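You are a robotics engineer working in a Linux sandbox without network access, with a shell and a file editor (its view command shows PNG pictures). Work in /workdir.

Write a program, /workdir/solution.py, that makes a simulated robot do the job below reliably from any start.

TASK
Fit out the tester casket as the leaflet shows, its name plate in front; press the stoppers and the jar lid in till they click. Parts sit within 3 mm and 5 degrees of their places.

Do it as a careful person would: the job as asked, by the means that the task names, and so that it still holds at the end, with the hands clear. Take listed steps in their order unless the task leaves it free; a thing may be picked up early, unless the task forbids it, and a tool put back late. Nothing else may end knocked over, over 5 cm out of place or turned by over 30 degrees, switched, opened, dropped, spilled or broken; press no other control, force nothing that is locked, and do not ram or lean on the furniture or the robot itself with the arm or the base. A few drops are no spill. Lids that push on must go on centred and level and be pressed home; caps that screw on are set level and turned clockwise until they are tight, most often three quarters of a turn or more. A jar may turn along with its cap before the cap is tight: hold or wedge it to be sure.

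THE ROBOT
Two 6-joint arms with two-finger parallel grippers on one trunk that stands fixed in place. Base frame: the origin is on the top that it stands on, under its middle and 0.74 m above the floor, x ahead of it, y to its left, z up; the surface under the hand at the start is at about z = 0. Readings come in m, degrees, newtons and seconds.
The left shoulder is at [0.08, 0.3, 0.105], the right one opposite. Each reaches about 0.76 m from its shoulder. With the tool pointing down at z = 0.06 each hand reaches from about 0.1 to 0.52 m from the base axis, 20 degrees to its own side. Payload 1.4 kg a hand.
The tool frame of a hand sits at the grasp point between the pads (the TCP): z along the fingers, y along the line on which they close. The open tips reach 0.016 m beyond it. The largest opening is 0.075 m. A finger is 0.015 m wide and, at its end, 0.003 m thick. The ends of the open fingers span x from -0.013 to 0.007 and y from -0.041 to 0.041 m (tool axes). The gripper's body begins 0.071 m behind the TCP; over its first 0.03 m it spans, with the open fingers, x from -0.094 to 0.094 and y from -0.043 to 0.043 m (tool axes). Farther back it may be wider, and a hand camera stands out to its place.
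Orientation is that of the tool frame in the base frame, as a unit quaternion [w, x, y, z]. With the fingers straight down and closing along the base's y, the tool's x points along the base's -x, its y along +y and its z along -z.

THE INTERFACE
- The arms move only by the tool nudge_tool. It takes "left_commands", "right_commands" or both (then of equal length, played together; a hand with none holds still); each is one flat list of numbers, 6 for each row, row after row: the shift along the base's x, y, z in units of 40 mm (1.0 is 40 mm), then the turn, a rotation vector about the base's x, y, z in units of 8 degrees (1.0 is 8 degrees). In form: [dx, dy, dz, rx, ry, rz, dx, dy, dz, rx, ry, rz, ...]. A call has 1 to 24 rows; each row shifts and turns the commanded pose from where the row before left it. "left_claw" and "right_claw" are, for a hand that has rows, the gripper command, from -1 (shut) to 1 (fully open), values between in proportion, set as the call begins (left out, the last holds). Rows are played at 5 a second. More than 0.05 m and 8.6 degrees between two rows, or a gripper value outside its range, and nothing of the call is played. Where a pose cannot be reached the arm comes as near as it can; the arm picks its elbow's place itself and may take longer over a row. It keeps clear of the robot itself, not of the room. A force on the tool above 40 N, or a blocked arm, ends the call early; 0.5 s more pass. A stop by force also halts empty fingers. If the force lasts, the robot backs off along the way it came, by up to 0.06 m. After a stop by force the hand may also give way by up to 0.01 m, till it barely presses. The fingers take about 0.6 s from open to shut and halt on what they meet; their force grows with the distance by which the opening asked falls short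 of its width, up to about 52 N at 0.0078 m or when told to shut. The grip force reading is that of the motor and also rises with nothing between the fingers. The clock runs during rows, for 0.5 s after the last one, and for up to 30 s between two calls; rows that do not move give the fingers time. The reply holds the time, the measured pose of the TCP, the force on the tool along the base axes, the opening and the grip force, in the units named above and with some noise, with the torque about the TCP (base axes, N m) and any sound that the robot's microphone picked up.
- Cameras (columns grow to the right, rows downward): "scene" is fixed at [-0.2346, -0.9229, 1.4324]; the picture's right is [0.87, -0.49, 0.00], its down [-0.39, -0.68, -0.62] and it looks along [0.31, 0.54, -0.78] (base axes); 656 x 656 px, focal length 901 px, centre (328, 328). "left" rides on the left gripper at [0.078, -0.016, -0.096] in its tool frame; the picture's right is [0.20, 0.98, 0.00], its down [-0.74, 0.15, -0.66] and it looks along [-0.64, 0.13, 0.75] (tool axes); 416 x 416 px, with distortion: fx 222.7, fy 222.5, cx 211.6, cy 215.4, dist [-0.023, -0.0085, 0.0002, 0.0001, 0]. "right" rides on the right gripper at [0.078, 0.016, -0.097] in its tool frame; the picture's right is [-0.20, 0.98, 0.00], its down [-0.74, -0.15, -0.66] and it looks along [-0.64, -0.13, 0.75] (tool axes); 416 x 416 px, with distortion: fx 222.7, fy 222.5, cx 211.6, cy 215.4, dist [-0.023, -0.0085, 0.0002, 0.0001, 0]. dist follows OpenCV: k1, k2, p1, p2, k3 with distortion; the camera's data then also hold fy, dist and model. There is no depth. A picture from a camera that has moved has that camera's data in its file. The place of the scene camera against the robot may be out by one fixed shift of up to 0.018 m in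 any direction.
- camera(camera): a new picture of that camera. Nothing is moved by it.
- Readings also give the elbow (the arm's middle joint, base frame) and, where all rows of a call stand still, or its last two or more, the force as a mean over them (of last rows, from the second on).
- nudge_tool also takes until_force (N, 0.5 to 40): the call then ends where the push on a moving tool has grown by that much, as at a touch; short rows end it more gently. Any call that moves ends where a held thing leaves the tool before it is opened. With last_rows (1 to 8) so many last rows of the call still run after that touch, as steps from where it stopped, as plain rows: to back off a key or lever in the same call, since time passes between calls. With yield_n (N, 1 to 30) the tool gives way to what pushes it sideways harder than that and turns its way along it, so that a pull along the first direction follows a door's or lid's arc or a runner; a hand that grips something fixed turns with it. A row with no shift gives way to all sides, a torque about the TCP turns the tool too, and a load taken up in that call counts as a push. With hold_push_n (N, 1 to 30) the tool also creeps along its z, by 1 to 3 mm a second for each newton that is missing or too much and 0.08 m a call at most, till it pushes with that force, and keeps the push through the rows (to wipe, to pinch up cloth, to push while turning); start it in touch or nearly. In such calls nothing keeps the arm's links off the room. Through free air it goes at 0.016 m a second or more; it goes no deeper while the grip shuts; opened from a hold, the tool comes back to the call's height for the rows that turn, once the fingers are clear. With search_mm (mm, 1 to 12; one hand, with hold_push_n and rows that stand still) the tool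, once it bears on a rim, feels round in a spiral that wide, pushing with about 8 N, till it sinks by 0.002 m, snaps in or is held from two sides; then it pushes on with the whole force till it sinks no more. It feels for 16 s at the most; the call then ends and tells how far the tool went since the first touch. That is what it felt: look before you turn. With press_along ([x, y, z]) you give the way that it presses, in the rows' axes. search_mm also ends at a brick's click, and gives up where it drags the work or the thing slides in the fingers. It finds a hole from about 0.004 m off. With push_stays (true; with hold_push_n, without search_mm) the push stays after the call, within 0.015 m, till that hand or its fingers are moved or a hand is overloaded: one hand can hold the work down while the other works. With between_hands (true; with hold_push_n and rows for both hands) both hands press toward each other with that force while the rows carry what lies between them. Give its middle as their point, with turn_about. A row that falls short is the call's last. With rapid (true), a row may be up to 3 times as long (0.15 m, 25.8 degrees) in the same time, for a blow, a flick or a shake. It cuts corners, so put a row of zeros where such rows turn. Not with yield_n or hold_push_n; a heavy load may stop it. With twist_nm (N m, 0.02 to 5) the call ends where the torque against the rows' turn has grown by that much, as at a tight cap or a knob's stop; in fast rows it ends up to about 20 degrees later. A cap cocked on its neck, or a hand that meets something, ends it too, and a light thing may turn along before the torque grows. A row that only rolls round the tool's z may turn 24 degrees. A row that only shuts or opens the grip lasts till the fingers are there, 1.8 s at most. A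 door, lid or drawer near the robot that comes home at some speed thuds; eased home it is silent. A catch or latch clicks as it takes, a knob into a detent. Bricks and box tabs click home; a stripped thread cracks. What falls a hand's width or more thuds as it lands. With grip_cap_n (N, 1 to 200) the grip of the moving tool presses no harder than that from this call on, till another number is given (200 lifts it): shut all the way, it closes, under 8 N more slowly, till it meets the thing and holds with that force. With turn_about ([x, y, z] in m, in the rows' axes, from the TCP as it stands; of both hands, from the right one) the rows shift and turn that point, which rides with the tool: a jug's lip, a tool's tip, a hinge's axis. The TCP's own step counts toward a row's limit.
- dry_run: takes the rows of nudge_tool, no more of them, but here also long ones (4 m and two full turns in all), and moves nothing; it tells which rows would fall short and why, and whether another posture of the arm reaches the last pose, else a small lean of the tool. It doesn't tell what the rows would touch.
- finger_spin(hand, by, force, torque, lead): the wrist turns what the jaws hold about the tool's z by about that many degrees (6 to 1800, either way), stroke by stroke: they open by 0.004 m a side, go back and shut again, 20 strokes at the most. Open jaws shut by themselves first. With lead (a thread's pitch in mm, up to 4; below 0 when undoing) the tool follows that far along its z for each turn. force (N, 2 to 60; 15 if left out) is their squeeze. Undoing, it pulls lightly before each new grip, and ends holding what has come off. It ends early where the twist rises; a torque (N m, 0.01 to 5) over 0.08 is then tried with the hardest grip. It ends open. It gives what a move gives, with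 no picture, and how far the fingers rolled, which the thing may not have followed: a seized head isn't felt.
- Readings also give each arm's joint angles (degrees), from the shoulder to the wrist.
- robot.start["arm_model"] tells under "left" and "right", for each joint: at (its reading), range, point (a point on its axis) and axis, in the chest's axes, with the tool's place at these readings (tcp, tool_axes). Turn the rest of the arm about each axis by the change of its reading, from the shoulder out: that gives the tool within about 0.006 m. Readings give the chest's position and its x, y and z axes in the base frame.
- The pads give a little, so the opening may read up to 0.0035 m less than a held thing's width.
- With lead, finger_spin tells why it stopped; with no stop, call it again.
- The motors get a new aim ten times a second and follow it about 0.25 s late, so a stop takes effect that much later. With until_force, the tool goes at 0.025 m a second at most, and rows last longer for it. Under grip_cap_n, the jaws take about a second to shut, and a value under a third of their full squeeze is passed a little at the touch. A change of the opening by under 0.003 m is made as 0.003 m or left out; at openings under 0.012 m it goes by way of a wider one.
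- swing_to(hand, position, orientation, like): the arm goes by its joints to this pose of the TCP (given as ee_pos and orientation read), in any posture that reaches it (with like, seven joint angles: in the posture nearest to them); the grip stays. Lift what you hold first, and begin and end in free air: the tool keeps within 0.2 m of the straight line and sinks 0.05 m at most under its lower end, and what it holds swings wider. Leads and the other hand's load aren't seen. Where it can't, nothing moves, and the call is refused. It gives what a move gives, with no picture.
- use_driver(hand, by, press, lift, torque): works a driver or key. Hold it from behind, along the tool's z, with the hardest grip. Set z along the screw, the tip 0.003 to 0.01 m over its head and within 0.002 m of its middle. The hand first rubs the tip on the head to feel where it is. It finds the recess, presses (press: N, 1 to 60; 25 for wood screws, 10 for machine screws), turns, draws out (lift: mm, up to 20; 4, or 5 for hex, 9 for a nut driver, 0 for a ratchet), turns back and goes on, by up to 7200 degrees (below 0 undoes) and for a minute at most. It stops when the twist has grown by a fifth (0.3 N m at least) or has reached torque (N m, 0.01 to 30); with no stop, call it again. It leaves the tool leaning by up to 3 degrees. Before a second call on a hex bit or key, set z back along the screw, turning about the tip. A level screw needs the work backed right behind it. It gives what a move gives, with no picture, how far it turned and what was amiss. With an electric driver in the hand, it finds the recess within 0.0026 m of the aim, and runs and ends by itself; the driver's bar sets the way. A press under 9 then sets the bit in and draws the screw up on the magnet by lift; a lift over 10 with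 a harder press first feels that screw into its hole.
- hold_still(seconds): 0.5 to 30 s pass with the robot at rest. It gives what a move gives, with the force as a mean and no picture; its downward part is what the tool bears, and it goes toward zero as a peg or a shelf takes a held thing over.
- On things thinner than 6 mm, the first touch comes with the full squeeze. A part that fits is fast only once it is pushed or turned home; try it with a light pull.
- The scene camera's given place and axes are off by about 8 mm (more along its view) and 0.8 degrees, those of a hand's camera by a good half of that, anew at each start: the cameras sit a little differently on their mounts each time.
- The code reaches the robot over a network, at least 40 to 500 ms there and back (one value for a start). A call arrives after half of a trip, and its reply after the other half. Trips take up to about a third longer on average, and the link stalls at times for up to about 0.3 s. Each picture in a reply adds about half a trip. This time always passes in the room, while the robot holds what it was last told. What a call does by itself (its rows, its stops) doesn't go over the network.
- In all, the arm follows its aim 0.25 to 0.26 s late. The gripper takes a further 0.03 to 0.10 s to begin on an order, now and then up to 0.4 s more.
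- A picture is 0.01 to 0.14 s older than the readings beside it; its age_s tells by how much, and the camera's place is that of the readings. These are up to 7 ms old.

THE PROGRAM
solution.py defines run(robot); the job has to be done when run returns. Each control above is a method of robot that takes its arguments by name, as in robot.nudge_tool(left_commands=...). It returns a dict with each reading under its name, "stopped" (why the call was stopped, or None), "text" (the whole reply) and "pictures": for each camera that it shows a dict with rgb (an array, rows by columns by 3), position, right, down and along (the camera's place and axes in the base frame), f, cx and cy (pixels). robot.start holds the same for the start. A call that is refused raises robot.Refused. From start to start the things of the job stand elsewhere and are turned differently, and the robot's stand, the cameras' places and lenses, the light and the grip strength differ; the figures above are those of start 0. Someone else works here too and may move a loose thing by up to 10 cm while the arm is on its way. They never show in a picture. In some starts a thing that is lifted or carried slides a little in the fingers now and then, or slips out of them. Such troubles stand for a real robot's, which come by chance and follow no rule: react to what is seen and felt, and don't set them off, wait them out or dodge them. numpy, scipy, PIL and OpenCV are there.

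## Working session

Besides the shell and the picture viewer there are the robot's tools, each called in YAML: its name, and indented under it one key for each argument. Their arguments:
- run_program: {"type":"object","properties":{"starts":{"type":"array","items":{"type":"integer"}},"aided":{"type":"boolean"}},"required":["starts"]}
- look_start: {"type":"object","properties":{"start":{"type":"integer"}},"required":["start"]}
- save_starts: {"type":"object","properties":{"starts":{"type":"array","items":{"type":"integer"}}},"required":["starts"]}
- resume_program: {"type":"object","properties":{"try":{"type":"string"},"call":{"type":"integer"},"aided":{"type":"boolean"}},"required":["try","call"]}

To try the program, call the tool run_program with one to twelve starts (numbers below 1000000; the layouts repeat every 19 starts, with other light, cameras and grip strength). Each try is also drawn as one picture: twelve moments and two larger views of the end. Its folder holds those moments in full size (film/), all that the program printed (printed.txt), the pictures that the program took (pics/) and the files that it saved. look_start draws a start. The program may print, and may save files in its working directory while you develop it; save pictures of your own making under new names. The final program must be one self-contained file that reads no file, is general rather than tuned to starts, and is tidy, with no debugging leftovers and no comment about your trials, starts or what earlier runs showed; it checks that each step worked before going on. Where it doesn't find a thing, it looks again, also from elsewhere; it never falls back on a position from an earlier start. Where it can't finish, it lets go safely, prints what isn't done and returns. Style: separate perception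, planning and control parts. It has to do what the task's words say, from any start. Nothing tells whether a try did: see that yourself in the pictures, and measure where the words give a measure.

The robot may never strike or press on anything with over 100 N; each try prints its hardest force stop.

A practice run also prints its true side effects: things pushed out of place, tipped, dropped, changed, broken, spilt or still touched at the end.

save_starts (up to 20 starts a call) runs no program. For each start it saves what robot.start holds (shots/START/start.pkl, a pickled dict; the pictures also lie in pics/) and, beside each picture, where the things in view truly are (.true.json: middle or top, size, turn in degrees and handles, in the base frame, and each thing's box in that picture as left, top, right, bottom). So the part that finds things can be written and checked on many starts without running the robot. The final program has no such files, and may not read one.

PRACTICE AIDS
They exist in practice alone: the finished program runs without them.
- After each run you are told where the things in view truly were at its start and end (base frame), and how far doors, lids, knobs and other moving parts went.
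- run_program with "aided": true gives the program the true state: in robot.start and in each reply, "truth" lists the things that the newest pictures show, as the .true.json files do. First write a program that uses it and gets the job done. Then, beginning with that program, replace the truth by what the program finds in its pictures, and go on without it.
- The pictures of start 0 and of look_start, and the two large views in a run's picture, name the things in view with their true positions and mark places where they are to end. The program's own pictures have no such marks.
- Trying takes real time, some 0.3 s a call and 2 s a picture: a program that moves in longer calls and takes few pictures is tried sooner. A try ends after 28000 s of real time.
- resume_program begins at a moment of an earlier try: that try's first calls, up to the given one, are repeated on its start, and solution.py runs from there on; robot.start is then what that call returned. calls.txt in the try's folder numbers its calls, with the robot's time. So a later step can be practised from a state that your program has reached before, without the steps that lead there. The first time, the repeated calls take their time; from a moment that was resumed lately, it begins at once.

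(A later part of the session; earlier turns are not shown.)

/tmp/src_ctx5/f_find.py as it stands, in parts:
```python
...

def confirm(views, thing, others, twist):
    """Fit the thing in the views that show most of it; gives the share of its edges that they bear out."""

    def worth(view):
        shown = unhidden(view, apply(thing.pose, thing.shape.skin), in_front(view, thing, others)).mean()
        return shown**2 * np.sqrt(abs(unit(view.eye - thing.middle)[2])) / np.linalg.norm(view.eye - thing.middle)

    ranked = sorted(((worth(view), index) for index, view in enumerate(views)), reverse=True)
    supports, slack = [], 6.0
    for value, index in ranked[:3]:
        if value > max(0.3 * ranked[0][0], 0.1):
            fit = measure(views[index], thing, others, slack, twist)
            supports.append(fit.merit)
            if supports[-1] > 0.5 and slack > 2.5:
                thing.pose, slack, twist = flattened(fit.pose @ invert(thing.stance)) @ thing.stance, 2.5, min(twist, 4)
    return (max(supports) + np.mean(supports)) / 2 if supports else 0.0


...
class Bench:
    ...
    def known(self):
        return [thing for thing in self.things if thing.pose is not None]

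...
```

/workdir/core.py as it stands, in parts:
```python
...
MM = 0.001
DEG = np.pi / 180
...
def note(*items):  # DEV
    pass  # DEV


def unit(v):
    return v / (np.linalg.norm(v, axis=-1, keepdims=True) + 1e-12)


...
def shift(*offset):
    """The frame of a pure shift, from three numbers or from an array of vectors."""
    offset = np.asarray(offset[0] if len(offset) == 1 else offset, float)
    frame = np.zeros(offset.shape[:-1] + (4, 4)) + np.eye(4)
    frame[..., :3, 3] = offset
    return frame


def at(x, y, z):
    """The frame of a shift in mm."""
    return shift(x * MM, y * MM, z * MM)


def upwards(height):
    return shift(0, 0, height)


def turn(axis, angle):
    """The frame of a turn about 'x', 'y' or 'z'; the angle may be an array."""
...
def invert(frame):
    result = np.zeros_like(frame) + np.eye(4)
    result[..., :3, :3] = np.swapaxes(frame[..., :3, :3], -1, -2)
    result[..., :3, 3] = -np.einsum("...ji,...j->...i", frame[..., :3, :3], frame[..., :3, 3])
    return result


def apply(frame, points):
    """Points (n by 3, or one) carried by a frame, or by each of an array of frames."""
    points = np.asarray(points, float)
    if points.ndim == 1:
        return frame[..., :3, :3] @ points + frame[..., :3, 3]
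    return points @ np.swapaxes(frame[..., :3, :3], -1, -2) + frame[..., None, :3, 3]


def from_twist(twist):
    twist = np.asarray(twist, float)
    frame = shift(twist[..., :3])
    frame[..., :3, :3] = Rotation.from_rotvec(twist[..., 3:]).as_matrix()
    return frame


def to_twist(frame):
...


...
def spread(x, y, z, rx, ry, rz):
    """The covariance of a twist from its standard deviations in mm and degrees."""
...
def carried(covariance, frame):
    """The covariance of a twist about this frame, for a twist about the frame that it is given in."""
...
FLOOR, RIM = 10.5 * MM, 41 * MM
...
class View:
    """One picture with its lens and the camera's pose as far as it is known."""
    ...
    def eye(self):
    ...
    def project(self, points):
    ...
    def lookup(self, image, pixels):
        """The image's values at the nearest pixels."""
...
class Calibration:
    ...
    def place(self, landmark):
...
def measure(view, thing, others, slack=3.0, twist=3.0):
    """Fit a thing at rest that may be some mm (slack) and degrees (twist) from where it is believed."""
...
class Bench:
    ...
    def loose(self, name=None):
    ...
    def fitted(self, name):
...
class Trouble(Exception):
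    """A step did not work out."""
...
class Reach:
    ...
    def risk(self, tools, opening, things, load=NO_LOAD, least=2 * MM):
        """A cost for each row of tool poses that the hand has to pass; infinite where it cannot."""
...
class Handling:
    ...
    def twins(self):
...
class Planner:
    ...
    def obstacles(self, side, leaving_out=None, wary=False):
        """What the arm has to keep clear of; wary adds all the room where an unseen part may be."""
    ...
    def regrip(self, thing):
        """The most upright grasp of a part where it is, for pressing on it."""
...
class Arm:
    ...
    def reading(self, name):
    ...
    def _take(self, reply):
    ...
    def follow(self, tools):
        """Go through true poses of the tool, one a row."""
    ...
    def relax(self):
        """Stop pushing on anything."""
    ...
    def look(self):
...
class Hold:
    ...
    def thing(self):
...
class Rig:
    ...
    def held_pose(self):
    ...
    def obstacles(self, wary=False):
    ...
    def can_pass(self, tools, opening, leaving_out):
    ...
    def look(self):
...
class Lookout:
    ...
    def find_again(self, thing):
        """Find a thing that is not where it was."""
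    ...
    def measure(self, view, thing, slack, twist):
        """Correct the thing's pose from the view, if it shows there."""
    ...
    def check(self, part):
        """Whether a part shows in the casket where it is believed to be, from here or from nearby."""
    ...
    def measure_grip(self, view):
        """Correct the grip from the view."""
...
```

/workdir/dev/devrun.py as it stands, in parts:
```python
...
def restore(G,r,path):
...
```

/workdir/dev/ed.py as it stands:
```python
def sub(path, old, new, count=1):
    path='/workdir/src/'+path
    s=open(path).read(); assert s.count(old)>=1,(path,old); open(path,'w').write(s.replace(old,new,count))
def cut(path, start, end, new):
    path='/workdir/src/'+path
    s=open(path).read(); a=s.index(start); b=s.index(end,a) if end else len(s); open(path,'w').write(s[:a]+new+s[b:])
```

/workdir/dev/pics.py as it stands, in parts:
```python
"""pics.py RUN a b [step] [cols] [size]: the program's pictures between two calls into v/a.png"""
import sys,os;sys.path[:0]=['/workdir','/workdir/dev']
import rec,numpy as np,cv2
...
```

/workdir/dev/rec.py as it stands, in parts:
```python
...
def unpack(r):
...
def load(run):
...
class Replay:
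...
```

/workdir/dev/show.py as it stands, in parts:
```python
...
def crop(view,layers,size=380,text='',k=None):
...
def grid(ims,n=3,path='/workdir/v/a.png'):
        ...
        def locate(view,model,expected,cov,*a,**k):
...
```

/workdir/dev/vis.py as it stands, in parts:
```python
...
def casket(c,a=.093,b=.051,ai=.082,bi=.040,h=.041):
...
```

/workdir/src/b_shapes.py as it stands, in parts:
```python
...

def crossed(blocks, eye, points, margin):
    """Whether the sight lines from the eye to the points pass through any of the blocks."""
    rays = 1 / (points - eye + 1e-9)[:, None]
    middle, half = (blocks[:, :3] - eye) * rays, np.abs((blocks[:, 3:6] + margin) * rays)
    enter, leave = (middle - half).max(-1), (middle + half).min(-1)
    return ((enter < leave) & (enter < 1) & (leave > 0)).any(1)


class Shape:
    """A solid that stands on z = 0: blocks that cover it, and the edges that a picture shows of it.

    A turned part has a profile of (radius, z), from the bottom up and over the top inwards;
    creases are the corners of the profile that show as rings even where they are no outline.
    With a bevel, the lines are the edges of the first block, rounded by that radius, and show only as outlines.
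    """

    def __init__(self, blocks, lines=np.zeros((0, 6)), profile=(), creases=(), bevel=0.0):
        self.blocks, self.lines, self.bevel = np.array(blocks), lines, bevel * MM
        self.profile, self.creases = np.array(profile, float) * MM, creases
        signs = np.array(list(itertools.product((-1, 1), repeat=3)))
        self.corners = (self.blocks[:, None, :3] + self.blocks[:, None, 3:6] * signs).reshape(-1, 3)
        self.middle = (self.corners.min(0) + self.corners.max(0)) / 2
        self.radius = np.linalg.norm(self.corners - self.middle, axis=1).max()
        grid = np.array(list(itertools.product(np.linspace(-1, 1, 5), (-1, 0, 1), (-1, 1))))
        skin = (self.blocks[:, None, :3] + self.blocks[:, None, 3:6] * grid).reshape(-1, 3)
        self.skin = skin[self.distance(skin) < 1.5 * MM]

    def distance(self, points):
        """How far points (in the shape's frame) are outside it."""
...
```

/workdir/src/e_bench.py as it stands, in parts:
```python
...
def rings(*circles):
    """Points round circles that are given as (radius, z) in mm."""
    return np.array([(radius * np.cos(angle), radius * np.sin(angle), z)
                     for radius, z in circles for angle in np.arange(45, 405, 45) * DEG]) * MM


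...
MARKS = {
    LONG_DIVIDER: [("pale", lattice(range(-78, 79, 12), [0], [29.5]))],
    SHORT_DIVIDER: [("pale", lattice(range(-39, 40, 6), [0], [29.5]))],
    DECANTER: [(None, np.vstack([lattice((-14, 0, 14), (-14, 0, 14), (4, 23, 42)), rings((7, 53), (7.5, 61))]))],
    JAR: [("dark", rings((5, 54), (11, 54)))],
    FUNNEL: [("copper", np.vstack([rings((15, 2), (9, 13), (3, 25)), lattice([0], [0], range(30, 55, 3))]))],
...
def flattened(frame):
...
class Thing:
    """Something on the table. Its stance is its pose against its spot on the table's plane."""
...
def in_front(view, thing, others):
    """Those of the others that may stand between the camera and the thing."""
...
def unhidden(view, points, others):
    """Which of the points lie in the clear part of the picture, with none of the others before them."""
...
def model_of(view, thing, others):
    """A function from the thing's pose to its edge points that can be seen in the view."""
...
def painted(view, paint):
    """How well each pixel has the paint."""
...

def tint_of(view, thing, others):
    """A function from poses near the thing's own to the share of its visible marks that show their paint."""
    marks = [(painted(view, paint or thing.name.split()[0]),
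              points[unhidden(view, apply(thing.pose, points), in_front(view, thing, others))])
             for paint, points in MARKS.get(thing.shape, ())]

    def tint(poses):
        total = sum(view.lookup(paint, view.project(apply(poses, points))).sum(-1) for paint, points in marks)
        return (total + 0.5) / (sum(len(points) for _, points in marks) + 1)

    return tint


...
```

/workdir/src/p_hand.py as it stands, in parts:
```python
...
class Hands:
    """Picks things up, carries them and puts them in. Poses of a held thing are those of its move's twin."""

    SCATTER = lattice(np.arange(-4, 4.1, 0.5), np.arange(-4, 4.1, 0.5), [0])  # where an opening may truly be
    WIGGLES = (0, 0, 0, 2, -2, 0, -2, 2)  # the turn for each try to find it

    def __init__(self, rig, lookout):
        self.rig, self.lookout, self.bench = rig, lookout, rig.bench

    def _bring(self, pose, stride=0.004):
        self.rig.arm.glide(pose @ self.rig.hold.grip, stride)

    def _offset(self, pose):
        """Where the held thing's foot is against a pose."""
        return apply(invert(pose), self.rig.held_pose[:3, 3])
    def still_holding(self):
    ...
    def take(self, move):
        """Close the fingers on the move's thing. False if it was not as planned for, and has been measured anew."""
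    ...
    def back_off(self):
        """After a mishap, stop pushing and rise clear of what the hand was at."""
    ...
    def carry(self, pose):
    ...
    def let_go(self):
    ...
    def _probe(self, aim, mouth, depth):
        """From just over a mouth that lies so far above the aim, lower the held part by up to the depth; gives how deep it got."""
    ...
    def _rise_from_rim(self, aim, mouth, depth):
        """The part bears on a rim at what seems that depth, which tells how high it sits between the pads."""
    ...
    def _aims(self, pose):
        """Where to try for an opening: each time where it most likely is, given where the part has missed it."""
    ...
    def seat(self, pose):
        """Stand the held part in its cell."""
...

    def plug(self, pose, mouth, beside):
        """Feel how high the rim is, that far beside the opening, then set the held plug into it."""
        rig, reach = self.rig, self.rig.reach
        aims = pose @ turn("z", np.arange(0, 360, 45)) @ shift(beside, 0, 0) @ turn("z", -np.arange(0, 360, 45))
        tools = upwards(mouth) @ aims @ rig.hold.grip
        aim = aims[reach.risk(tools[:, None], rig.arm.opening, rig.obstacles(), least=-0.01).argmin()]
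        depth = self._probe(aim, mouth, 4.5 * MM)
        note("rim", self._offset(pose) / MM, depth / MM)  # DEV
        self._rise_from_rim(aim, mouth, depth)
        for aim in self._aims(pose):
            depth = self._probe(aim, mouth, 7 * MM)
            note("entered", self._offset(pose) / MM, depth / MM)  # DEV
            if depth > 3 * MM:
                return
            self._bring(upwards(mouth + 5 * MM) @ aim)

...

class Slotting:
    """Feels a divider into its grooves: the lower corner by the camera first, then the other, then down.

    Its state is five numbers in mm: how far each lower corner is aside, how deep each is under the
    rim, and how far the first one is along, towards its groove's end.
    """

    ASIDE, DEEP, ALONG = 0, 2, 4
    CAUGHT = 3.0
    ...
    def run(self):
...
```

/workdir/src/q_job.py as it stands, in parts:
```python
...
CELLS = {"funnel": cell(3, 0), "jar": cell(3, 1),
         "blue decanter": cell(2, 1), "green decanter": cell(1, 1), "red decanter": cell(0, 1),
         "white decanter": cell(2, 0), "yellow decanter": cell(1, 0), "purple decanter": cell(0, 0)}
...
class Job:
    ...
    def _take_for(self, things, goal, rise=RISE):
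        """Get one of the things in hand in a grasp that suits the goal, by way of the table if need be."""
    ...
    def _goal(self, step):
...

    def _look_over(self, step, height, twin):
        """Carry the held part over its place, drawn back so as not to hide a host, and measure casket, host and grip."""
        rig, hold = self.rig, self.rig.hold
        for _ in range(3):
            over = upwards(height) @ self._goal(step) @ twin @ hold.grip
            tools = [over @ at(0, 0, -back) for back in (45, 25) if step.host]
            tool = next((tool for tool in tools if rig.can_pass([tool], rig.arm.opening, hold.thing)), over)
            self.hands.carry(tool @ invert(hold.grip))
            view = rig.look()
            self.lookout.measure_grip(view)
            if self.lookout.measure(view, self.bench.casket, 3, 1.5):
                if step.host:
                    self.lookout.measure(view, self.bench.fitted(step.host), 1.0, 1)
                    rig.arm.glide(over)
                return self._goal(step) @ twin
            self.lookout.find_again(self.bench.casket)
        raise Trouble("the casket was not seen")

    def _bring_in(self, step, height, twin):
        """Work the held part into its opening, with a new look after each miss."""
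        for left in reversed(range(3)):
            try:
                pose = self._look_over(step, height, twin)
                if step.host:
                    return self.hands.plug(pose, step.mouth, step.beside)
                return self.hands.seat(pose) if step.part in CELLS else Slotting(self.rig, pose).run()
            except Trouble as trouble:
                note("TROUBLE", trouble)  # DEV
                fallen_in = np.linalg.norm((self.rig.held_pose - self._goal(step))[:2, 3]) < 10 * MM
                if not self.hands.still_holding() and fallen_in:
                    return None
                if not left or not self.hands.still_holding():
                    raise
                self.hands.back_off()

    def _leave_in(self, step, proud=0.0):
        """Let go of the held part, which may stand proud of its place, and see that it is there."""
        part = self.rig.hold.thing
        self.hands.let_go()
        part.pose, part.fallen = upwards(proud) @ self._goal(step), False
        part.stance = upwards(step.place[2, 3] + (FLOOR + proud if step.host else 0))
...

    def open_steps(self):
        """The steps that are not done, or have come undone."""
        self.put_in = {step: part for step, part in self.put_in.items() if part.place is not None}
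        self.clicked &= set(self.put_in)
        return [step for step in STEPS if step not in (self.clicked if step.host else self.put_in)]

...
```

```bash
cd /workdir && cat > /tmp/e2.py <<'EOF'
import sys; sys.path.insert(0,'/workdir/dev')
from ed import *
cut('p_hand.py','    def plug(self','class Slotting','''    def _push(self, pose, force):
        """Lead the held part to the pose and bear straight down on it; a soft arm would push aslant if merely sent deeper."""
        arm, grip = self.rig.arm, self.rig.hold.grip
        arm.force, arm.force_point = force, invert(grip)[:3, 3]
        arm.follow(np.array([pose @ grip] * 2))

    def _sound(self, aim, mouth, forces):
        """Set the held plug on the mouth and push, harder till it sinks; gives how deep it got."""
        self._probe(aim, mouth, 2.5 * MM)
        for force in forces:
            self._push(upwards(mouth - 3 * MM) @ aim, force)
            depth = mouth - self._offset(aim)[2]
            note("sound", force, self._offset(aim) / MM, depth / MM, self.rig.arm.reading("ft_force"), self.rig.arm.sounds[-1])  # DEV
            if depth > self.SUNK + 1 * MM:
                break
        self.rig.arm.relax()
        return depth

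    def plug(self, pose, mouth, beside):
        """Feel how high the rim is, that far beside the opening, then push the held plug into it till it holds."""
        rig, reach = self.rig, self.rig.reach
        aims = pose @ turn("z", np.arange(0, 360, 45)) @ shift(beside, 0, 0) @ turn("z", -np.arange(0, 360, 45))
        tools = upwards(mouth) @ aims @ rig.hold.grip
        aim = aims[reach.risk(tools[:, None], rig.arm.opening, rig.obstacles(), least=-0.01).argmin()]
        self._rise_from_rim(aim, mouth, self._sound(aim, mouth, [2]) + 0.5 * MM)
        for aim in self._aims(pose):
            depth = self._sound(aim, mouth, [2, 5, 8, 11])
            note("entered", self._offset(pose) / MM, depth / MM)  # DEV
            if depth > self.SUNK:
                return depth
            self._bring(upwards(mouth + 4 * MM) @ aim)

    def press(self, pose):
        """Push the held part home, harder step by step, till it has clicked."""
        arm = self.rig.arm
        aim, heard = shift(self.rig.held_pose[:3, 3] * [1, 1, 0] - pose[:3, 3] * [1, 1, 0]) @ pose, len(arm.sounds)
        for force in range(3, 31, 3):
            clicked = arm.clicked(heard)
            self._push(aim, force)
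            note("press", arm.force, self._offset(pose) / MM, arm.reading("ft_force"), arm.sounds[-1])  # DEV
            if clicked:
                break
        for _ in range(2):
            arm.relax()
        note("pressed", self._offset(pose) / MM)  # DEV


''')
sub('p_hand.py','''  # the turn for each try to find it
''','''  # the turn for each try to find it
    SUNK = 3.5 * MM  # a plug that is so deep is in its opening
''')
cut('q_job.py','    def _look_over','    def open_steps','''    def _look_over(self, step, height, twin):
        """Carry the held part over its place, drawn back so as not to hide a host, and measure casket, host and grip."""
        rig, hold, host = self.rig, self.rig.hold, self.bench.fitted(step.host)
        for _ in range(3):
            over = upwards(height) @ self._goal(step) @ twin @ hold.grip
            tools = [over @ at(0, 0, -back) for back in (45, 25) if host]
            tool = next((tool for tool in tools if rig.can_pass([tool], rig.arm.opening, hold.thing)), over)
            self.hands.carry(tool @ invert(hold.grip))
            view = rig.look()
            self.lookout.measure_grip(view)
            if not self.lookout.measure(view, self.bench.casket, 3, 1.5):
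                self.lookout.find_again(self.bench.casket)
            elif host and not self.lookout.measure(view, host, 1.0, 1) and not self.lookout.check(host):
                self.lookout.find_again(host)
            else:
                pose = self._goal(step) @ twin
                if host:
                    self.hands.carry(upwards(height) @ pose)
                return pose
        raise Trouble("the casket was not seen")

    def _bring_in(self, step, height, twin):
        """Work the held part into its opening, with a new look after each miss; gives how far it stands proud."""
        for left in reversed(range(3)):
            try:
                pose = self._look_over(step, height, twin)
                if step.host:
                    with self._listening(step):
                        return max(step.mouth - self.hands.plug(pose, step.mouth, step.beside), 0.0)
                self.hands.seat(pose) if step.part in CELLS else Slotting(self.rig, pose).run()
                return 0.0
            except Trouble as trouble:
                note("TROUBLE", trouble)  # DEV
                holding = self.hands.still_holding()
                if not holding and np.linalg.norm((self.rig.held_pose - self._goal(step))[:2, 3]) < 10 * MM:
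                    return step.mouth - 2.5 * MM if step.host else 0.0
                if not (holding and left):
                    raise
                self.hands.back_off()

    @contextlib.contextmanager
    def _listening(self, step):
        """Take note if the step's part clicks home meanwhile."""
        arm, before = self.rig.arm, len(self.rig.arm.sounds)
        try:
            yield
        finally:
            if arm.clicked(before):
                self.clicked.add(step)

    def _leave_in(self, step, proud):
        """Let go of the held part, which may stand proud of its place, and see that it is there."""
        part = self.rig.hold.thing
        self.hands.let_go()
        part.pose, part.fallen = upwards(proud) @ self._goal(step), False
        part.stance = upwards(step.place[2, 3] + (FLOOR + proud if step.host else 0))
        part.place, self.put_in[step] = invert(self.bench.casket.pose) @ part.pose, part
        if not self.lookout.check(part):
            self.lookout.find_again(part)
            raise Trouble(f"the {step} is not where it was put")
        note("in", str(step), to_twist(invert(self._goal(step)) @ part.pose)[:3] / MM)  # DEV

    def _press_home(self, step):
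        part = self.put_in[step]
        move = self.planner.regrip(part)
        note("regrip", move.side, move.cost, move.grasp.tilt)  # DEV
        if not self.hands.take(move):
            raise Trouble(f"the {step} has moved")
        with self._listening(step):
            self.hands.press(upwards(self._goal(step)[2, 3] - part.pose[2, 3]) @ part.pose @ move.twins[0])
        if step not in self.clicked:
            raise Trouble(f"the {step} did not click")
        self._leave_in(step, 0.0)

    def fit(self, step):
        note("STEP", step, self)  # DEV
        if step not in self.put_in:
            height = step.mouth + self.HEADROOM
            move = self._take_for(self.bench.loose(step.part), self._goal(step), height)
            self._leave_in(step, self._bring_in(step, height, move.twins[1]))
        if step.host and step not in self.clicked:
            self._press_home(step)

''')
EOF
python3 /tmp/e2.py && python3 build.py && python3 -c "import core"; cat dev/show.py | head -40; python3 dev/pics.py 021_start6 1254 1290 1 4 330
```

```text
"""show.py RUN call[:k] ... : replay a run offline and draw the fits made at these calls into v/a.png"""
import sys,os,glob,runpy,traceback;sys.path[:0]=['/workdir','/workdir/dev']
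import numpy as np,cv2,rec,devrun
np.set_printoptions(precision=2,suppress=True,linewidth=200)
def replay(run,stop,first=None,hook=None,prog=None):
    os.makedirs('/tmp/rp',exist_ok=True);os.chdir('/tmp/rp')
    src=open(prog or f'/workdir/runs/{run}/solution.py').read().split('\nimport sys;sys.path')[0]
    import types;M=types.ModuleType('sol');sys.modules['sol']=M;G=M.__dict__;exec(compile(src,'sol','exec'),G)
    r=rec.Replay(run,stop+1)
    if hook: hook(G,r)
    states=sorted(p for p in glob.glob(f'/workdir/runs/{run}/state*.pkl') if int(p[-8:-4])<=(first or stop)-1)
    try:
        if states:
            job,r.n=devrun.restore(G,r,states[-1].split('/runs/')[1]);r.n-=getattr(job,'n0',0);job.carry_on()
        else: G['run'](r)
    except BaseException as e:
        if not isinstance(e,rec.End): traceback.print_exc(limit=-3)
        elif 'diverged' in str(e): print(e)
        tb=e.__traceback__;L={}
        while tb: L[tb.tb_frame.f_code.co_name]=tb.tb_frame.f_locals;tb=tb.tb_next
        return G,L
    return G,{}
def crop(view,layers,size=380,text='',k=None):
    P=np.vstack([p for p,c in layers if len(p)] or [np.array([[0,0],[415,345]])]);c=(P.min(0)+P.max(0))/2;k=k or max(np.ptp(P,axis=0).max()/2+12,30);k=min(k,208)
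    c=np.clip(c,k,416-k);S=size/(2*k);A=np.array([[-S,0,S*(c[0]+k)],[0,-S,S*(c[1]+k)]])
    im=cv2.warpAffine(np.ascontiguousarray(view.rgb),A,(size,size),flags=cv2.INTER_CUBIC)
    for p,col in layers:
        for q in p@A[:,:2].T+A[:,2]: cv2.circle(im,(int(q[0]*16),int(q[1]*16)),16,col,-1,cv2.LINE_AA,4)
    cv2.putText(im,text,(3,13),0,.45,(0,0,255),1);return im
def grid(ims,n=3,path='/workdir/v/a.png'):
    ims=list(ims);n=min(n,len(ims));ims+=[ims[0]*0]*(-len(ims)%n)
    cv2.imwrite(path,np.ascontiguousarray(np.vstack([np.hstack(ims[i:i+n]) for i in range(0,len(ims),n)])[...,::-1]))
if __name__=='__main__':
    if os.path.exists('/workdir/v/a.png'): os.remove('/workdir/v/a.png')
    run=sys.argv[1];want=[tuple(map(int,a.split(':'))) for a in sys.argv[2:]];calls=[w[0] for w in want];ims=[];cnt={}
    def hook(G,r):
        loc=G['locate']
        def locate(view,model,expected,cov,*a,**k):
            f=loc(view,model,expected,cov,*a,**k);i=cnt[r.n]=cnt.get(r.n,-1)+1
            if (r.n,) in want or (r.n,i) in want:
```

View /workdir/v/a.png

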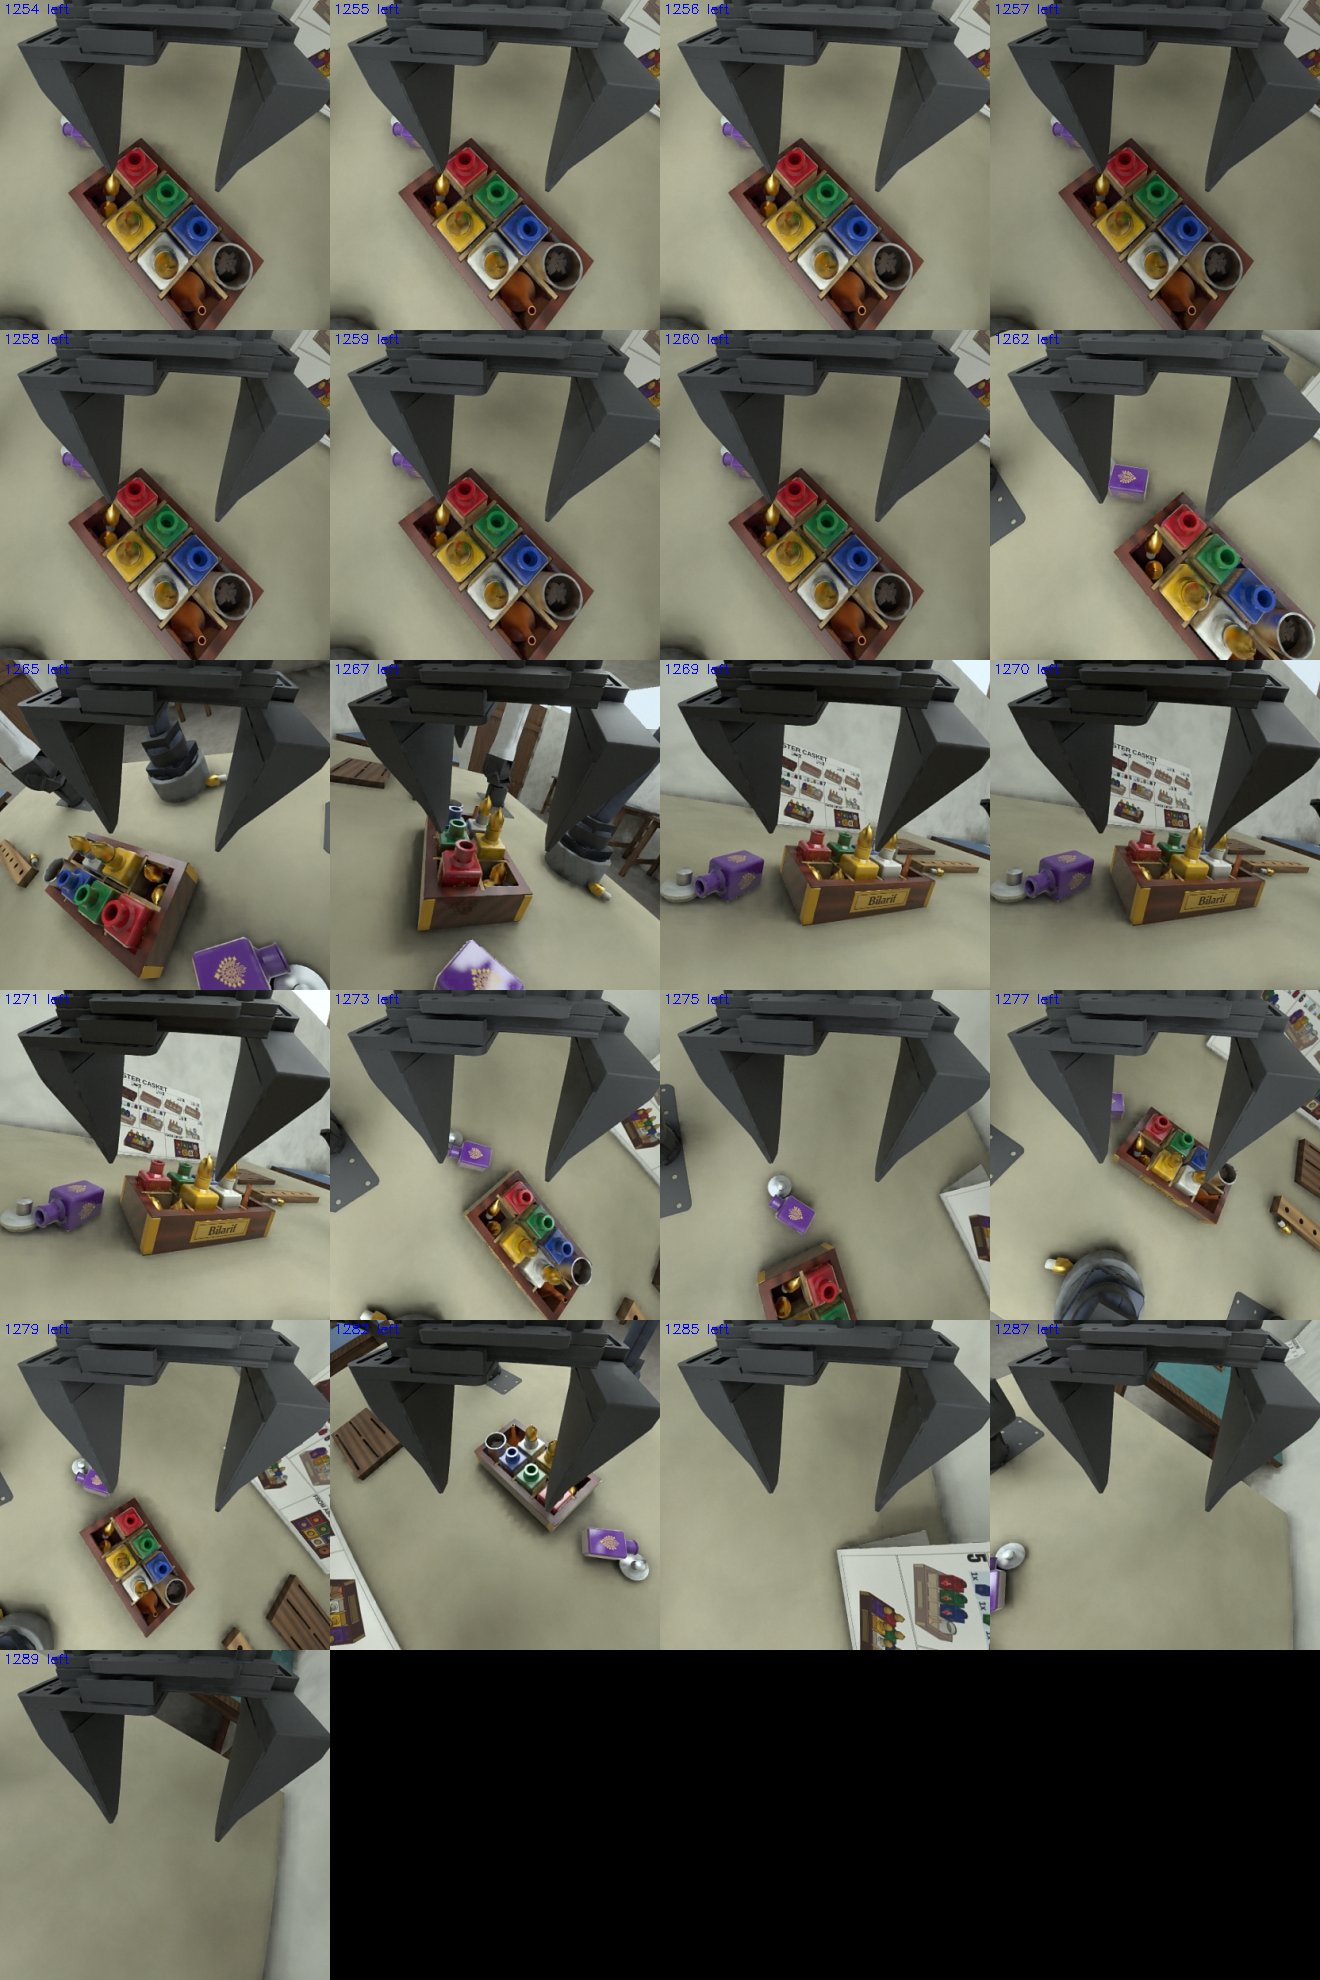

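```bash
cd /workdir && cat dev/rec.py | head -50; cat > /tmp/v1.py <<'EOF'
import sys,os;sys.path[:0]=['/workdir','/workdir/dev']
import rec,numpy as np,cv2,core as C
from show import grid,crop
os.remove('/workdir/v/a.png');ims=[]
for run in ('021_start6','021_start7','020_start3'):
    L=rec.load(run);got={}
    for i in range(5,260):
        if L[i][0]!='camera': continue
        r=rec.unpack(L[i][2]);v=C.View(list(r['pictures'].values())[0])
        for t in r.get('truth') or []:
            if 'jar' in t['name']:
                c=np.array(t['centre']);d=np.linalg.norm(v.eye-c);p=v.project(c);el=(v.eye-c)[2]/d
                if (p>40).all() and p[0]<376 and p[1]<230: got.setdefault(int(el>.8),[]).append((d,i,v,p))
    for k in got:
        d,i,v,p=min(got[k],key=lambda e:e[:2]);ims.append(crop(v,[(np.array([p]),(255,0,0))],200,f'{run} {i}',k=12/d))
grid(ims,6)
EOF
python3 /tmp/v1.py
```

```text
import pickle,cv2,numpy as np,time
def pack(r):
    r=dict(r)
    if r.get('pictures'): r['pictures']={k:dict(p,rgb=cv2.imencode('.png',np.asarray(p['rgb']),[cv2.IMWRITE_PNG_COMPRESSION,1])[1]) for k,p in r['pictures'].items()}
    return r
def unpack(r):
    r=dict(r)
    if r.get('pictures'): r['pictures']={k:dict(p,rgb=cv2.imdecode(p['rgb'],1)) for k,p in r['pictures'].items()}
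    return r
class Rec:
    def __init__(s,robot):
        s._r=robot;s.start=robot.start;s.Refused=robot.Refused;s._f=open('rec.pkl','wb');s.n=0;s._put(('start',{},pack(robot.start)));s.truth=robot.start.get('truth');s.time=0
    def _put(s,x): pickle.dump(x,s._f);s._f.flush()
    def __getattr__(s,name):
        def call(**kw):
            r=getattr(s._r,name)(**kw);s.n+=1;s._put((name,kw,pack(r)))
            if r.get('truth'): s.truth=r['truth']
            s.time=r.get('time_s',s.time)
            return r
        return call
def load(run):
    out=[]
    with open(f'/workdir/runs/{run}/rec.pkl','rb') as f:
        while True:
            try: out.append(pickle.load(f))
            except Exception: return out
class End(BaseException): pass
class Replay:
    class Refused(Exception): pass
    def __init__(s,run,stop=None): s.log=load(run)[:stop];s.start=unpack(s.log[0][2]);s.n=0;s.truth=s.start.get('truth');s.time=0
    def __getattr__(s,name):
        def call(**kw):
            s.n+=1
            if s.n>=len(s.log): raise End('end of record')
            if s.log[s.n][0]!=name: raise End(f'diverged at {s.n}: {name} vs {s.log[s.n][0]}')
            r=unpack(s.log[s.n][2])
            if r.get('truth'): s.truth=r['truth']
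            s.time=r.get('time_s',s.time)
            return r
        return call
```

View /workdir/v/a.png

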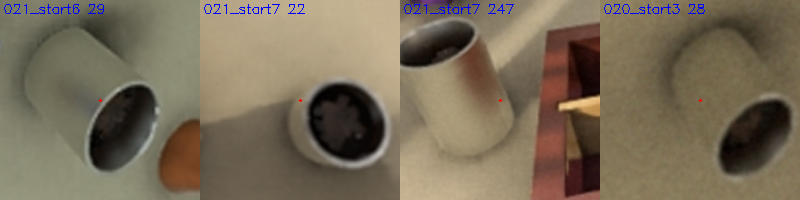

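```bash
cd /workdir && cat > src/f_gallen.py <<'EOF'
# ======================================================================================
# Perception: finding a part that has fallen, and may lie anyhow on anything
# ======================================================================================


def depth_map(view, others):
    """For each pixel, how far its ray runs free of the table and the others; 0 where the picture is not clear."""
    rays = unit(view.rays(np.mgrid[1:416:3, 1:416:3].T.reshape(-1, 2)))
    depth = view.eye[2] / np.maximum(-rays[:, 2], 1e-3)
    for other in others:
        way, local = other.middle - view.eye, invert(other.pose)
        near = np.flatnonzero(np.linalg.norm(np.cross(rays, way), axis=1) < other.shape.radius)
        enter, leave = passages(other.shape.blocks, apply(local, view.eye), rays[near] @ local[:3, :3].T, -1.5 * MM)
        depth[near] = np.minimum(depth[near], np.where((enter < leave) & (enter > 0), enter, np.inf).min(1))
    return np.kron(depth.reshape(139, 139), np.ones((3, 3)))[:416, :416] * view.clear


class Room:
    """A box of cells: how much of each paint the views show there, and how far each is from all that is known."""

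    def __init__(self, views, depths, paints, middle, half, pitch):
        self.low, self.pitch = np.maximum(middle - half, [-1, -1, -2 * pitch]), pitch
        axes = [np.arange(low, high, pitch) for low, high in zip(self.low, middle + half)]
        self.cells = np.stack(np.meshgrid(*axes, indexing="ij"), -1)
        totals, count = dict.fromkeys(paints, 0.0), 0.7
        for view, depth in zip(views, depths):
            pixels = view.project(self.cells)
            seen = view.lookup(depth, pixels) > np.linalg.norm(self.cells - view.eye, axis=-1)
            totals = {paint: total + seen * view.lookup(painted(view, paint), pixels) for paint, total in totals.items()}
            count = count + seen
        self.shares = {paint: (total + 0.1) / count for paint, total in totals.items()}

    def gaps(self, others):
        middle, cells = self.cells.mean((0, 1, 2)), self.cells.reshape(-1, 3)
        near = [other for other in others if other.shape.distance(apply(invert(other.pose), middle)) < 0.06]
        gaps = [other.shape.distance(apply(invert(other.pose), cells)) for other in near]
        return np.min([cells[:, 2], *gaps], 0).reshape(self.cells.shape[:3])

    def read(self, values, points):
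        index = np.clip(np.rint((points - self.low) / self.pitch).astype(int), 0, np.array(values.shape) - 1)
        return values[index[..., 0], index[..., 1], index[..., 2]]


def attitudes(room, thing, others, middle, count):
    """Poses near the middle that put the thing's marks on their paint, with none round it, and let it rest on something."""
    shape, random, gaps = thing.shape, np.random.default_rng(0), room.gaps(others)
    marks = marks_of(thing)
    halo = shape.middle + random.uniform(-1, 1, (3000, 3)) * (shape.radius + 6 * MM)
    halo = halo[np.abs(shape.distance(halo) - 5.5 * MM) < 1.5 * MM][:50]
    hull = np.vstack([rings(*shape.profile[::2] / MM), shape.lines[::12, :3]])

    def scores(poses):
        inside = sum(room.read(room.shares[paint], apply(poses, points)).sum(-1) for paint, points in marks)
        around = room.read(room.shares[marks[0][0]], apply(poses, halo)).mean(-1)
        loose = np.maximum(np.abs(room.read(gaps, apply(poses, hull)).min(-1)) - 2 * MM, 0)
        return inside / sum(len(points) for _, points in marks) - 0.6 * around - 30 * loose

    poses = from_twist(np.c_[random.normal(middle, 0.3 * shape.radius, (12000, 3)), Rotation.random(12000, random).as_rotvec()])
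    poses = poses[np.argsort(-scores(poses @ shift(-shape.middle)))[:60]]
    for scatter in (1.0, 0.7, 0.5, 0.3, 0.2):
        steps = scatter * random.normal(size=(len(poses) * 60, 6)) * np.repeat([3 * MM, 12 * DEG], 3)
        steps[::60] = 0
        trials = poses[:, None] @ from_twist(steps).reshape(len(poses), 60, 4, 4)
        poses = trials[np.arange(len(poses)), scores(trials @ shift(-shape.middle)).argmax(1)]
    poses, chosen = poses @ shift(-shape.middle), []
    for pose in poses[np.argsort(-scores(poses))]:
        if len(chosen) < count and all(pose[:3, 2] @ other[:3, 2] < 0.95 for other in chosen):
            chosen.append(pose)
    return chosen


def fit_in_all(views, thing, others):
    """Lay the thing on the edges of several views at once, in any attitude; gives how well they bear it out."""
    views, centre = best_views(views, thing, others, 5), shift(thing.shape.middle)
    for size in (2.5, 1.5, 0.8) if len(views) > 1 else ():
        doubt = carried(spread(*[size] * 3, *[2.5 * size] * 3), centre)
        fits = [locate(view, model_of(view, thing, others), thing.pose, doubt, tint_of(view, thing, others), 600, 2)
                for view in views]
        weights = [np.linalg.solve(np.eye(6) + fit.information @ carried(spread(*[0.7] * 3, 1, 1, 1), centre), fit.information)
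                   * fit.merit**4 for fit in fits]
        pulls = [weight @ to_twist(invert(thing.pose) @ fit.pose) for weight, fit in zip(weights, fits)]
        thing.pose = thing.pose @ from_twist(np.linalg.solve(sum(weights) + 0.1 * np.linalg.inv(doubt), sum(pulls)))
    if len(views) < 2:
        return 0.0
    return np.mean(sorted(fit.merit * (0.5 + 0.5 * fit.tint) * np.exp(-fit.surprise**2 / 30) for fit in fits)[len(fits) // 3:])


def find_fallen(views, thing, others, middle, reach):
    """The likeliest pose of the thing within reach of the middle, and how well the views bear it out."""
    depths, paints = [depth_map(view, others) for view in views], [paint for paint, _ in marks_of(thing)]
    room = Room(views, depths, paints[:1], np.r_[middle, 0.05], np.array([reach, reach, 0.05]), 5 * MM)
    density = ndimage.gaussian_filter(room.shares[paints[0]] ** 2, 1.3)
    peaks = np.argwhere((density == ndimage.maximum_filter(density, 7)) & (density > 0.06))
    found = [(0.0, None)]
    for peak in sorted(map(tuple, peaks), key=lambda peak: -density[peak])[:4]:
        near = Room(views, depths, paints, room.cells[peak], thing.shape.radius + 0.02, 2 * MM)
        for pose in attitudes(near, thing, others, room.cells[peak], 4):
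            guess = Thing(thing.name, thing.shape, pose)
            found.append((fit_in_all(views, guess, others), guess.pose))
            note("fallen", thing.name, density[peak], guess.middle, guess.pose[:3, 2], found[-1][0])  # DEV
    return max(found, key=lambda entry: entry[0])
EOF
mv src/f_gallen.py src/f_lost.py
cat > /tmp/e3.py <<'EOF'
import sys; sys.path.insert(0,'/workdir/dev')
from ed import *
cut('b_shapes.py','def crossed','class Shape','''def passages(blocks, eye, rays, margin):
    """At what multiples of itself each ray from the eye enters and leaves each of the blocks."""
    slopes = 1 / (rays + 1e-9)[:, None]
    middle, half = (blocks[:, :3] - eye) * slopes, np.abs((blocks[:, 3:6] + margin) * slopes)
    return (middle - half).max(-1), (middle + half).min(-1)


def crossed(blocks, eye, points, margin):
    """Whether the sight lines from the eye to the points pass through any of the blocks."""
    enter, leave = passages(blocks, eye, points - eye, margin)
    return ((enter < leave) & (enter < 1) & (leave > 0)).any(1)


''')
cut('e_bench.py','def tint_of','    def tint(poses)','''def marks_of(thing):
    return [(paint or thing.name.split()[0], points) for paint, points in MARKS.get(thing.shape, ())]


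def tint_of(view, thing, others):
    """A function from poses near the thing's own to the share of its visible marks that show their paint."""
    marks = [(painted(view, paint), points[unhidden(view, apply(thing.pose, points), in_front(view, thing, others))])
             for paint, points in marks_of(thing)]

''')
sub('e_bench.py','''for angle in np.arange(45, 405, 45) * DEG]) * MM''','''for angle in np.arange(45, 405, 45) * DEG]).reshape(-1, 3) * MM''')
sub('b_shapes.py','np.array(profile, float) * MM, creases','np.array(profile, float).reshape(-1, 2) * MM, creases')
cut('f_find.py','def confirm','    return (max(supports)','''def best_views(views, thing, others, count):
    """The views that show most of the thing, from near and from above."""

    def worth(view):
        shown = unhidden(view, apply(thing.pose, thing.shape.skin), in_front(view, thing, others)).mean()
        return shown**2 * np.sqrt(abs(unit(view.eye - thing.middle)[2])) / np.linalg.norm(view.eye - thing.middle)

    ranked = sorted(((worth(view), index) for index, view in enumerate(views)), reverse=True)
    return [views[index] for value, index in ranked[:count] if value > max(0.3 * ranked[0][0], 0.1)]


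def confirm(views, thing, others, twist):
    """Fit the thing in the views that show most of it; gives the share of its edges that they bear out."""
    supports, slack = [], 6.0
    for view in best_views(views, thing, others, 3):
        fit = measure(view, thing, others, slack, twist)
        supports.append(fit.merit)
        if supports[-1] > 0.5 and slack > 2.5:
            thing.pose, slack, twist = flattened(fit.pose @ invert(thing.stance)) @ thing.stance, 2.5, min(twist, 4)
''')
EOF
python3 /tmp/e3.py && python3 build.py && cat > dev/fl.py <<'EOF'
"""helpers: load(run, a, b) -> (job state before call a, views between the calls) with the current core"""
import sys,os,glob,time;sys.path[:0]=['/workdir','/workdir/dev']
import numpy as np,rec,devrun,core as C
from show import grid,crop
np.set_printoptions(precision=2,suppress=True,linewidth=200)
C.note=lambda *a:print(' '.join(map(devrun.fmt,a)))
def load(run,a,b,state=None):
    r=rec.Replay(run);st=sorted(p for p in glob.glob(f'/workdir/runs/{run}/state*.pkl') if int(p[-8:-4])<=(state or a))[-1]
    job,_=devrun.restore(vars(C),r,st.split('/runs/')[1]);views=[];truth=None
    for i in range(1,b+1):
        n,kw,rep=r.log[i];truth=rep.get('truth') or truth
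        if n=='camera' and i>=a:
            r.n=i-1;arm=job.rig.arms[kw['camera']];arm.force=0;v=arm.look();v.n=i;views.append(v)
        elif i>=a-8 and n!='camera':
            for arm in job.rig.arms.values(): arm._take(rep)
    return job,views,truth
def draw(views,thing,others,n=4,size=220):
    return [crop(v,[(v.project(C.apply(thing.pose,C.model_of(v,thing,others)(thing.pose)[:,:3])),(0,255,0))],size,str(v.n)) for v in C.best_views(views,thing,others,n)]
EOF
cat > /tmp/t1.py <<'EOF'
import sys;sys.path[:0]=['/workdir/dev']
from fl import *
job,views,truth=load('021_start6',1260,1282);B=job.bench;ims=[]
print([(t['name'][:9],t['centre'],t['yaw'],t['tilt']) for t in truth if 'purple' in t['name'] or 'stopper' in t['name']])
p=B.fitted('purple decanter');p.pose=p.place=None
for th in [p]+[C.Thing('stopper',C.STOPPER) for _ in range(3)]:
    t=time.time();others=B.known+B.stands;s,th.pose=C.find_fallen(views,th,others,np.array([.185,.063]),.2);print('->',s,time.time()-t)
    ims+=draw(views,th,others);B.parts.append(th)
os.remove('/workdir/v/a.png');grid(ims,4)
EOF
python3 /tmp/t1.py 2>&1 | awk '/^fallen/{ if ($NF>0.25) print; next} {print}'
```

```text
[('purple de', [0.216, 0.157, 0.018], 50.0, 90), ('decanter ', [0.192, 0.071, 0.025], 117.0, 44), ('decanter ', [0.002, 0.064, 0.009], -161.0, 90), ('decanter ', [0.175, 0.052, 0.027], 113.0, 0)]
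fallen purple decanter 0.68 [0.216 0.157 0.022] [-0.657 0.753 0.050] 0.72
fallen purple decanter 0.68 [0.216 0.157 0.017] [-0.653 0.757 -0.005] 0.75
fallen purple decanter 0.68 [0.218 0.149 0.021] [0.753 -0.648 -0.115] 0.36
fallen purple decanter 0.68 [0.224 0.150 0.031] [0.4 -0.2 -0.9] 0.49
fallen purple decanter 0.58 [0.216 0.158 0.019] [-0.669 0.709 0.223] 0.53
fallen purple decanter 0.58 [0.213 0.155 0.022] [0.657 -0.753 -0.047] 0.34
fallen purple decanter 0.58 [0.225 0.150 0.027] [0.5 -0.3 -0.8] 0.47
fallen purple decanter 0.58 [0.227 0.145 0.024] [-0.631 0.775 0.032] 0.32
fallen purple decanter 0.06 [0.170 0.159 0.043] [-0.590 -0.419 0.690] 0.32
-> 0.7452455972357679 12.894553899765015
fallen stopper 0.48 [0.178 0.028 0.064] [0.550 0.668 -0.501] 0.39
fallen stopper 0.48 [0.177 0.034 0.056] [-0.394 -0.799 0.454] 0.43
fallen stopper 0.48 [0.192 0.029 0.058] [-1.0 0.0 -0.0] 0.43
fallen stopper 0.48 [0.185 0.028 0.060] [-0.745 -0.508 0.434] 0.45
fallen stopper 0.26 [0.186 -0.019 0.083] [0.3 0.0 1.0] 0.60
fallen stopper 0.26 [0.185 -0.016 0.087] [0.3 -0.4 0.9] 0.44
fallen stopper 0.26 [0.186 -0.016 0.085] [0.2 -0.5 0.8] 0.44
fallen stopper 0.26 [0.189 -0.021 0.081] [-0.631 -0.062 -0.773] 0.26
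fallen stopper 0.17 [0.003 0.062 0.009] [0.3 -0.9 -0.1] 0.50
fallen stopper 0.17 [0.012 0.064 0.024] [-0.2 0.0 -1.0] 0.40
fallen stopper 0.17 [0.012 0.063 0.027] [-0.0 0.3 -1.0] 0.33
fallen stopper 0.17 [0.008 0.060 0.021] [-0.3 -0.1 -0.9] 0.38
fallen stopper 0.16 [0.195 0.070 0.029] [-0.2 -0.2 -1.0] 0.37
fallen stopper 0.16 [0.193 0.072 0.028] [0.554 0.394 0.733] 0.61
fallen stopper 0.16 [0.194 0.072 0.029] [-0.418 0.460 0.783] 0.33
fallen stopper 0.16 [0.194 0.073 0.031] [-0.5 -0.1 0.9] 0.41
-> 0.6096880382693958 11.799941301345825
fallen stopper 0.48 [0.178 0.028 0.064] [0.550 0.668 -0.501] 0.39
fallen stopper 0.48 [0.177 0.034 0.056] [-0.394 -0.799 0.454] 0.43
fallen stopper 0.48 [0.192 0.029 0.058] [-1.0 0.0 -0.0] 0.43
fallen stopper 0.48 [0.185 0.028 0.060] [-0.745 -0.508 0.434] 0.45
fallen stopper 0.26 [0.186 -0.019 0.083] [0.3 0.0 1.0] 0.60
fallen stopper 0.26 [0.185 -0.016 0.087] [0.3 -0.4 0.9] 0.44
fallen stopper 0.26 [0.186 -0.016 0.085] [0.2 -0.5 0.8] 0.44
fallen stopper 0.26 [0.189 -0.021 0.081] [-0.631 -0.062 -0.773] 0.26
fallen stopper 0.17 [0.003 0.062 0.009] [0.3 -0.9 -0.1] 0.50
fallen stopper 0.17 [0.012 0.064 0.024] [-0.2 0.0 -1.0] 0.40
fallen stopper 0.17 [0.012 0.063 0.027] [-0.0 0.3 -1.0] 0.33
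fallen stopper 0.17 [0.008 0.060 0.021] [-0.3 -0.1 -0.9] 0.38
fallen stopper 0.13 [0.176 0.008 0.036] [-0.494 0.342 0.799] 0.30
-> 0.5969670960568259 10.051236152648926
fallen stopper 0.48 [0.178 0.028 0.064] [0.550 0.668 -0.501] 0.39
fallen stopper 0.48 [0.177 0.034 0.056] [-0.394 -0.799 0.454] 0.43
fallen stopper 0.48 [0.192 0.029 0.058] [-1.0 0.0 -0.0] 0.43
fallen stopper 0.48 [0.185 0.028 0.060] [-0.745 -0.508 0.434] 0.45
fallen stopper 0.25 [0.186 -0.016 0.086] [0.3 -0.1 1.0] 0.48
fallen stopper 0.25 [0.185 -0.014 0.089] [0.3 -0.5 0.8] 0.43
fallen stopper 0.25 [0.184 -0.014 0.087] [0.448 -0.756 0.478] 0.30
fallen stopper 0.17 [0.003 0.062 0.009] [0.3 -0.9 -0.1] 0.50
fallen stopper 0.17 [0.012 0.064 0.024] [-0.2 0.0 -1.0] 0.40
fallen stopper 0.17 [0.012 0.063 0.027] [-0.0 0.3 -1.0] 0.33
fallen stopper 0.17 [0.008 0.060 0.021] [-0.3 -0.1 -0.9] 0.38
fallen stopper 0.13 [0.176 0.008 0.036] [-0.494 0.342 0.799] 0.30
-> 0.49517434263892746 9.921688795089722
```

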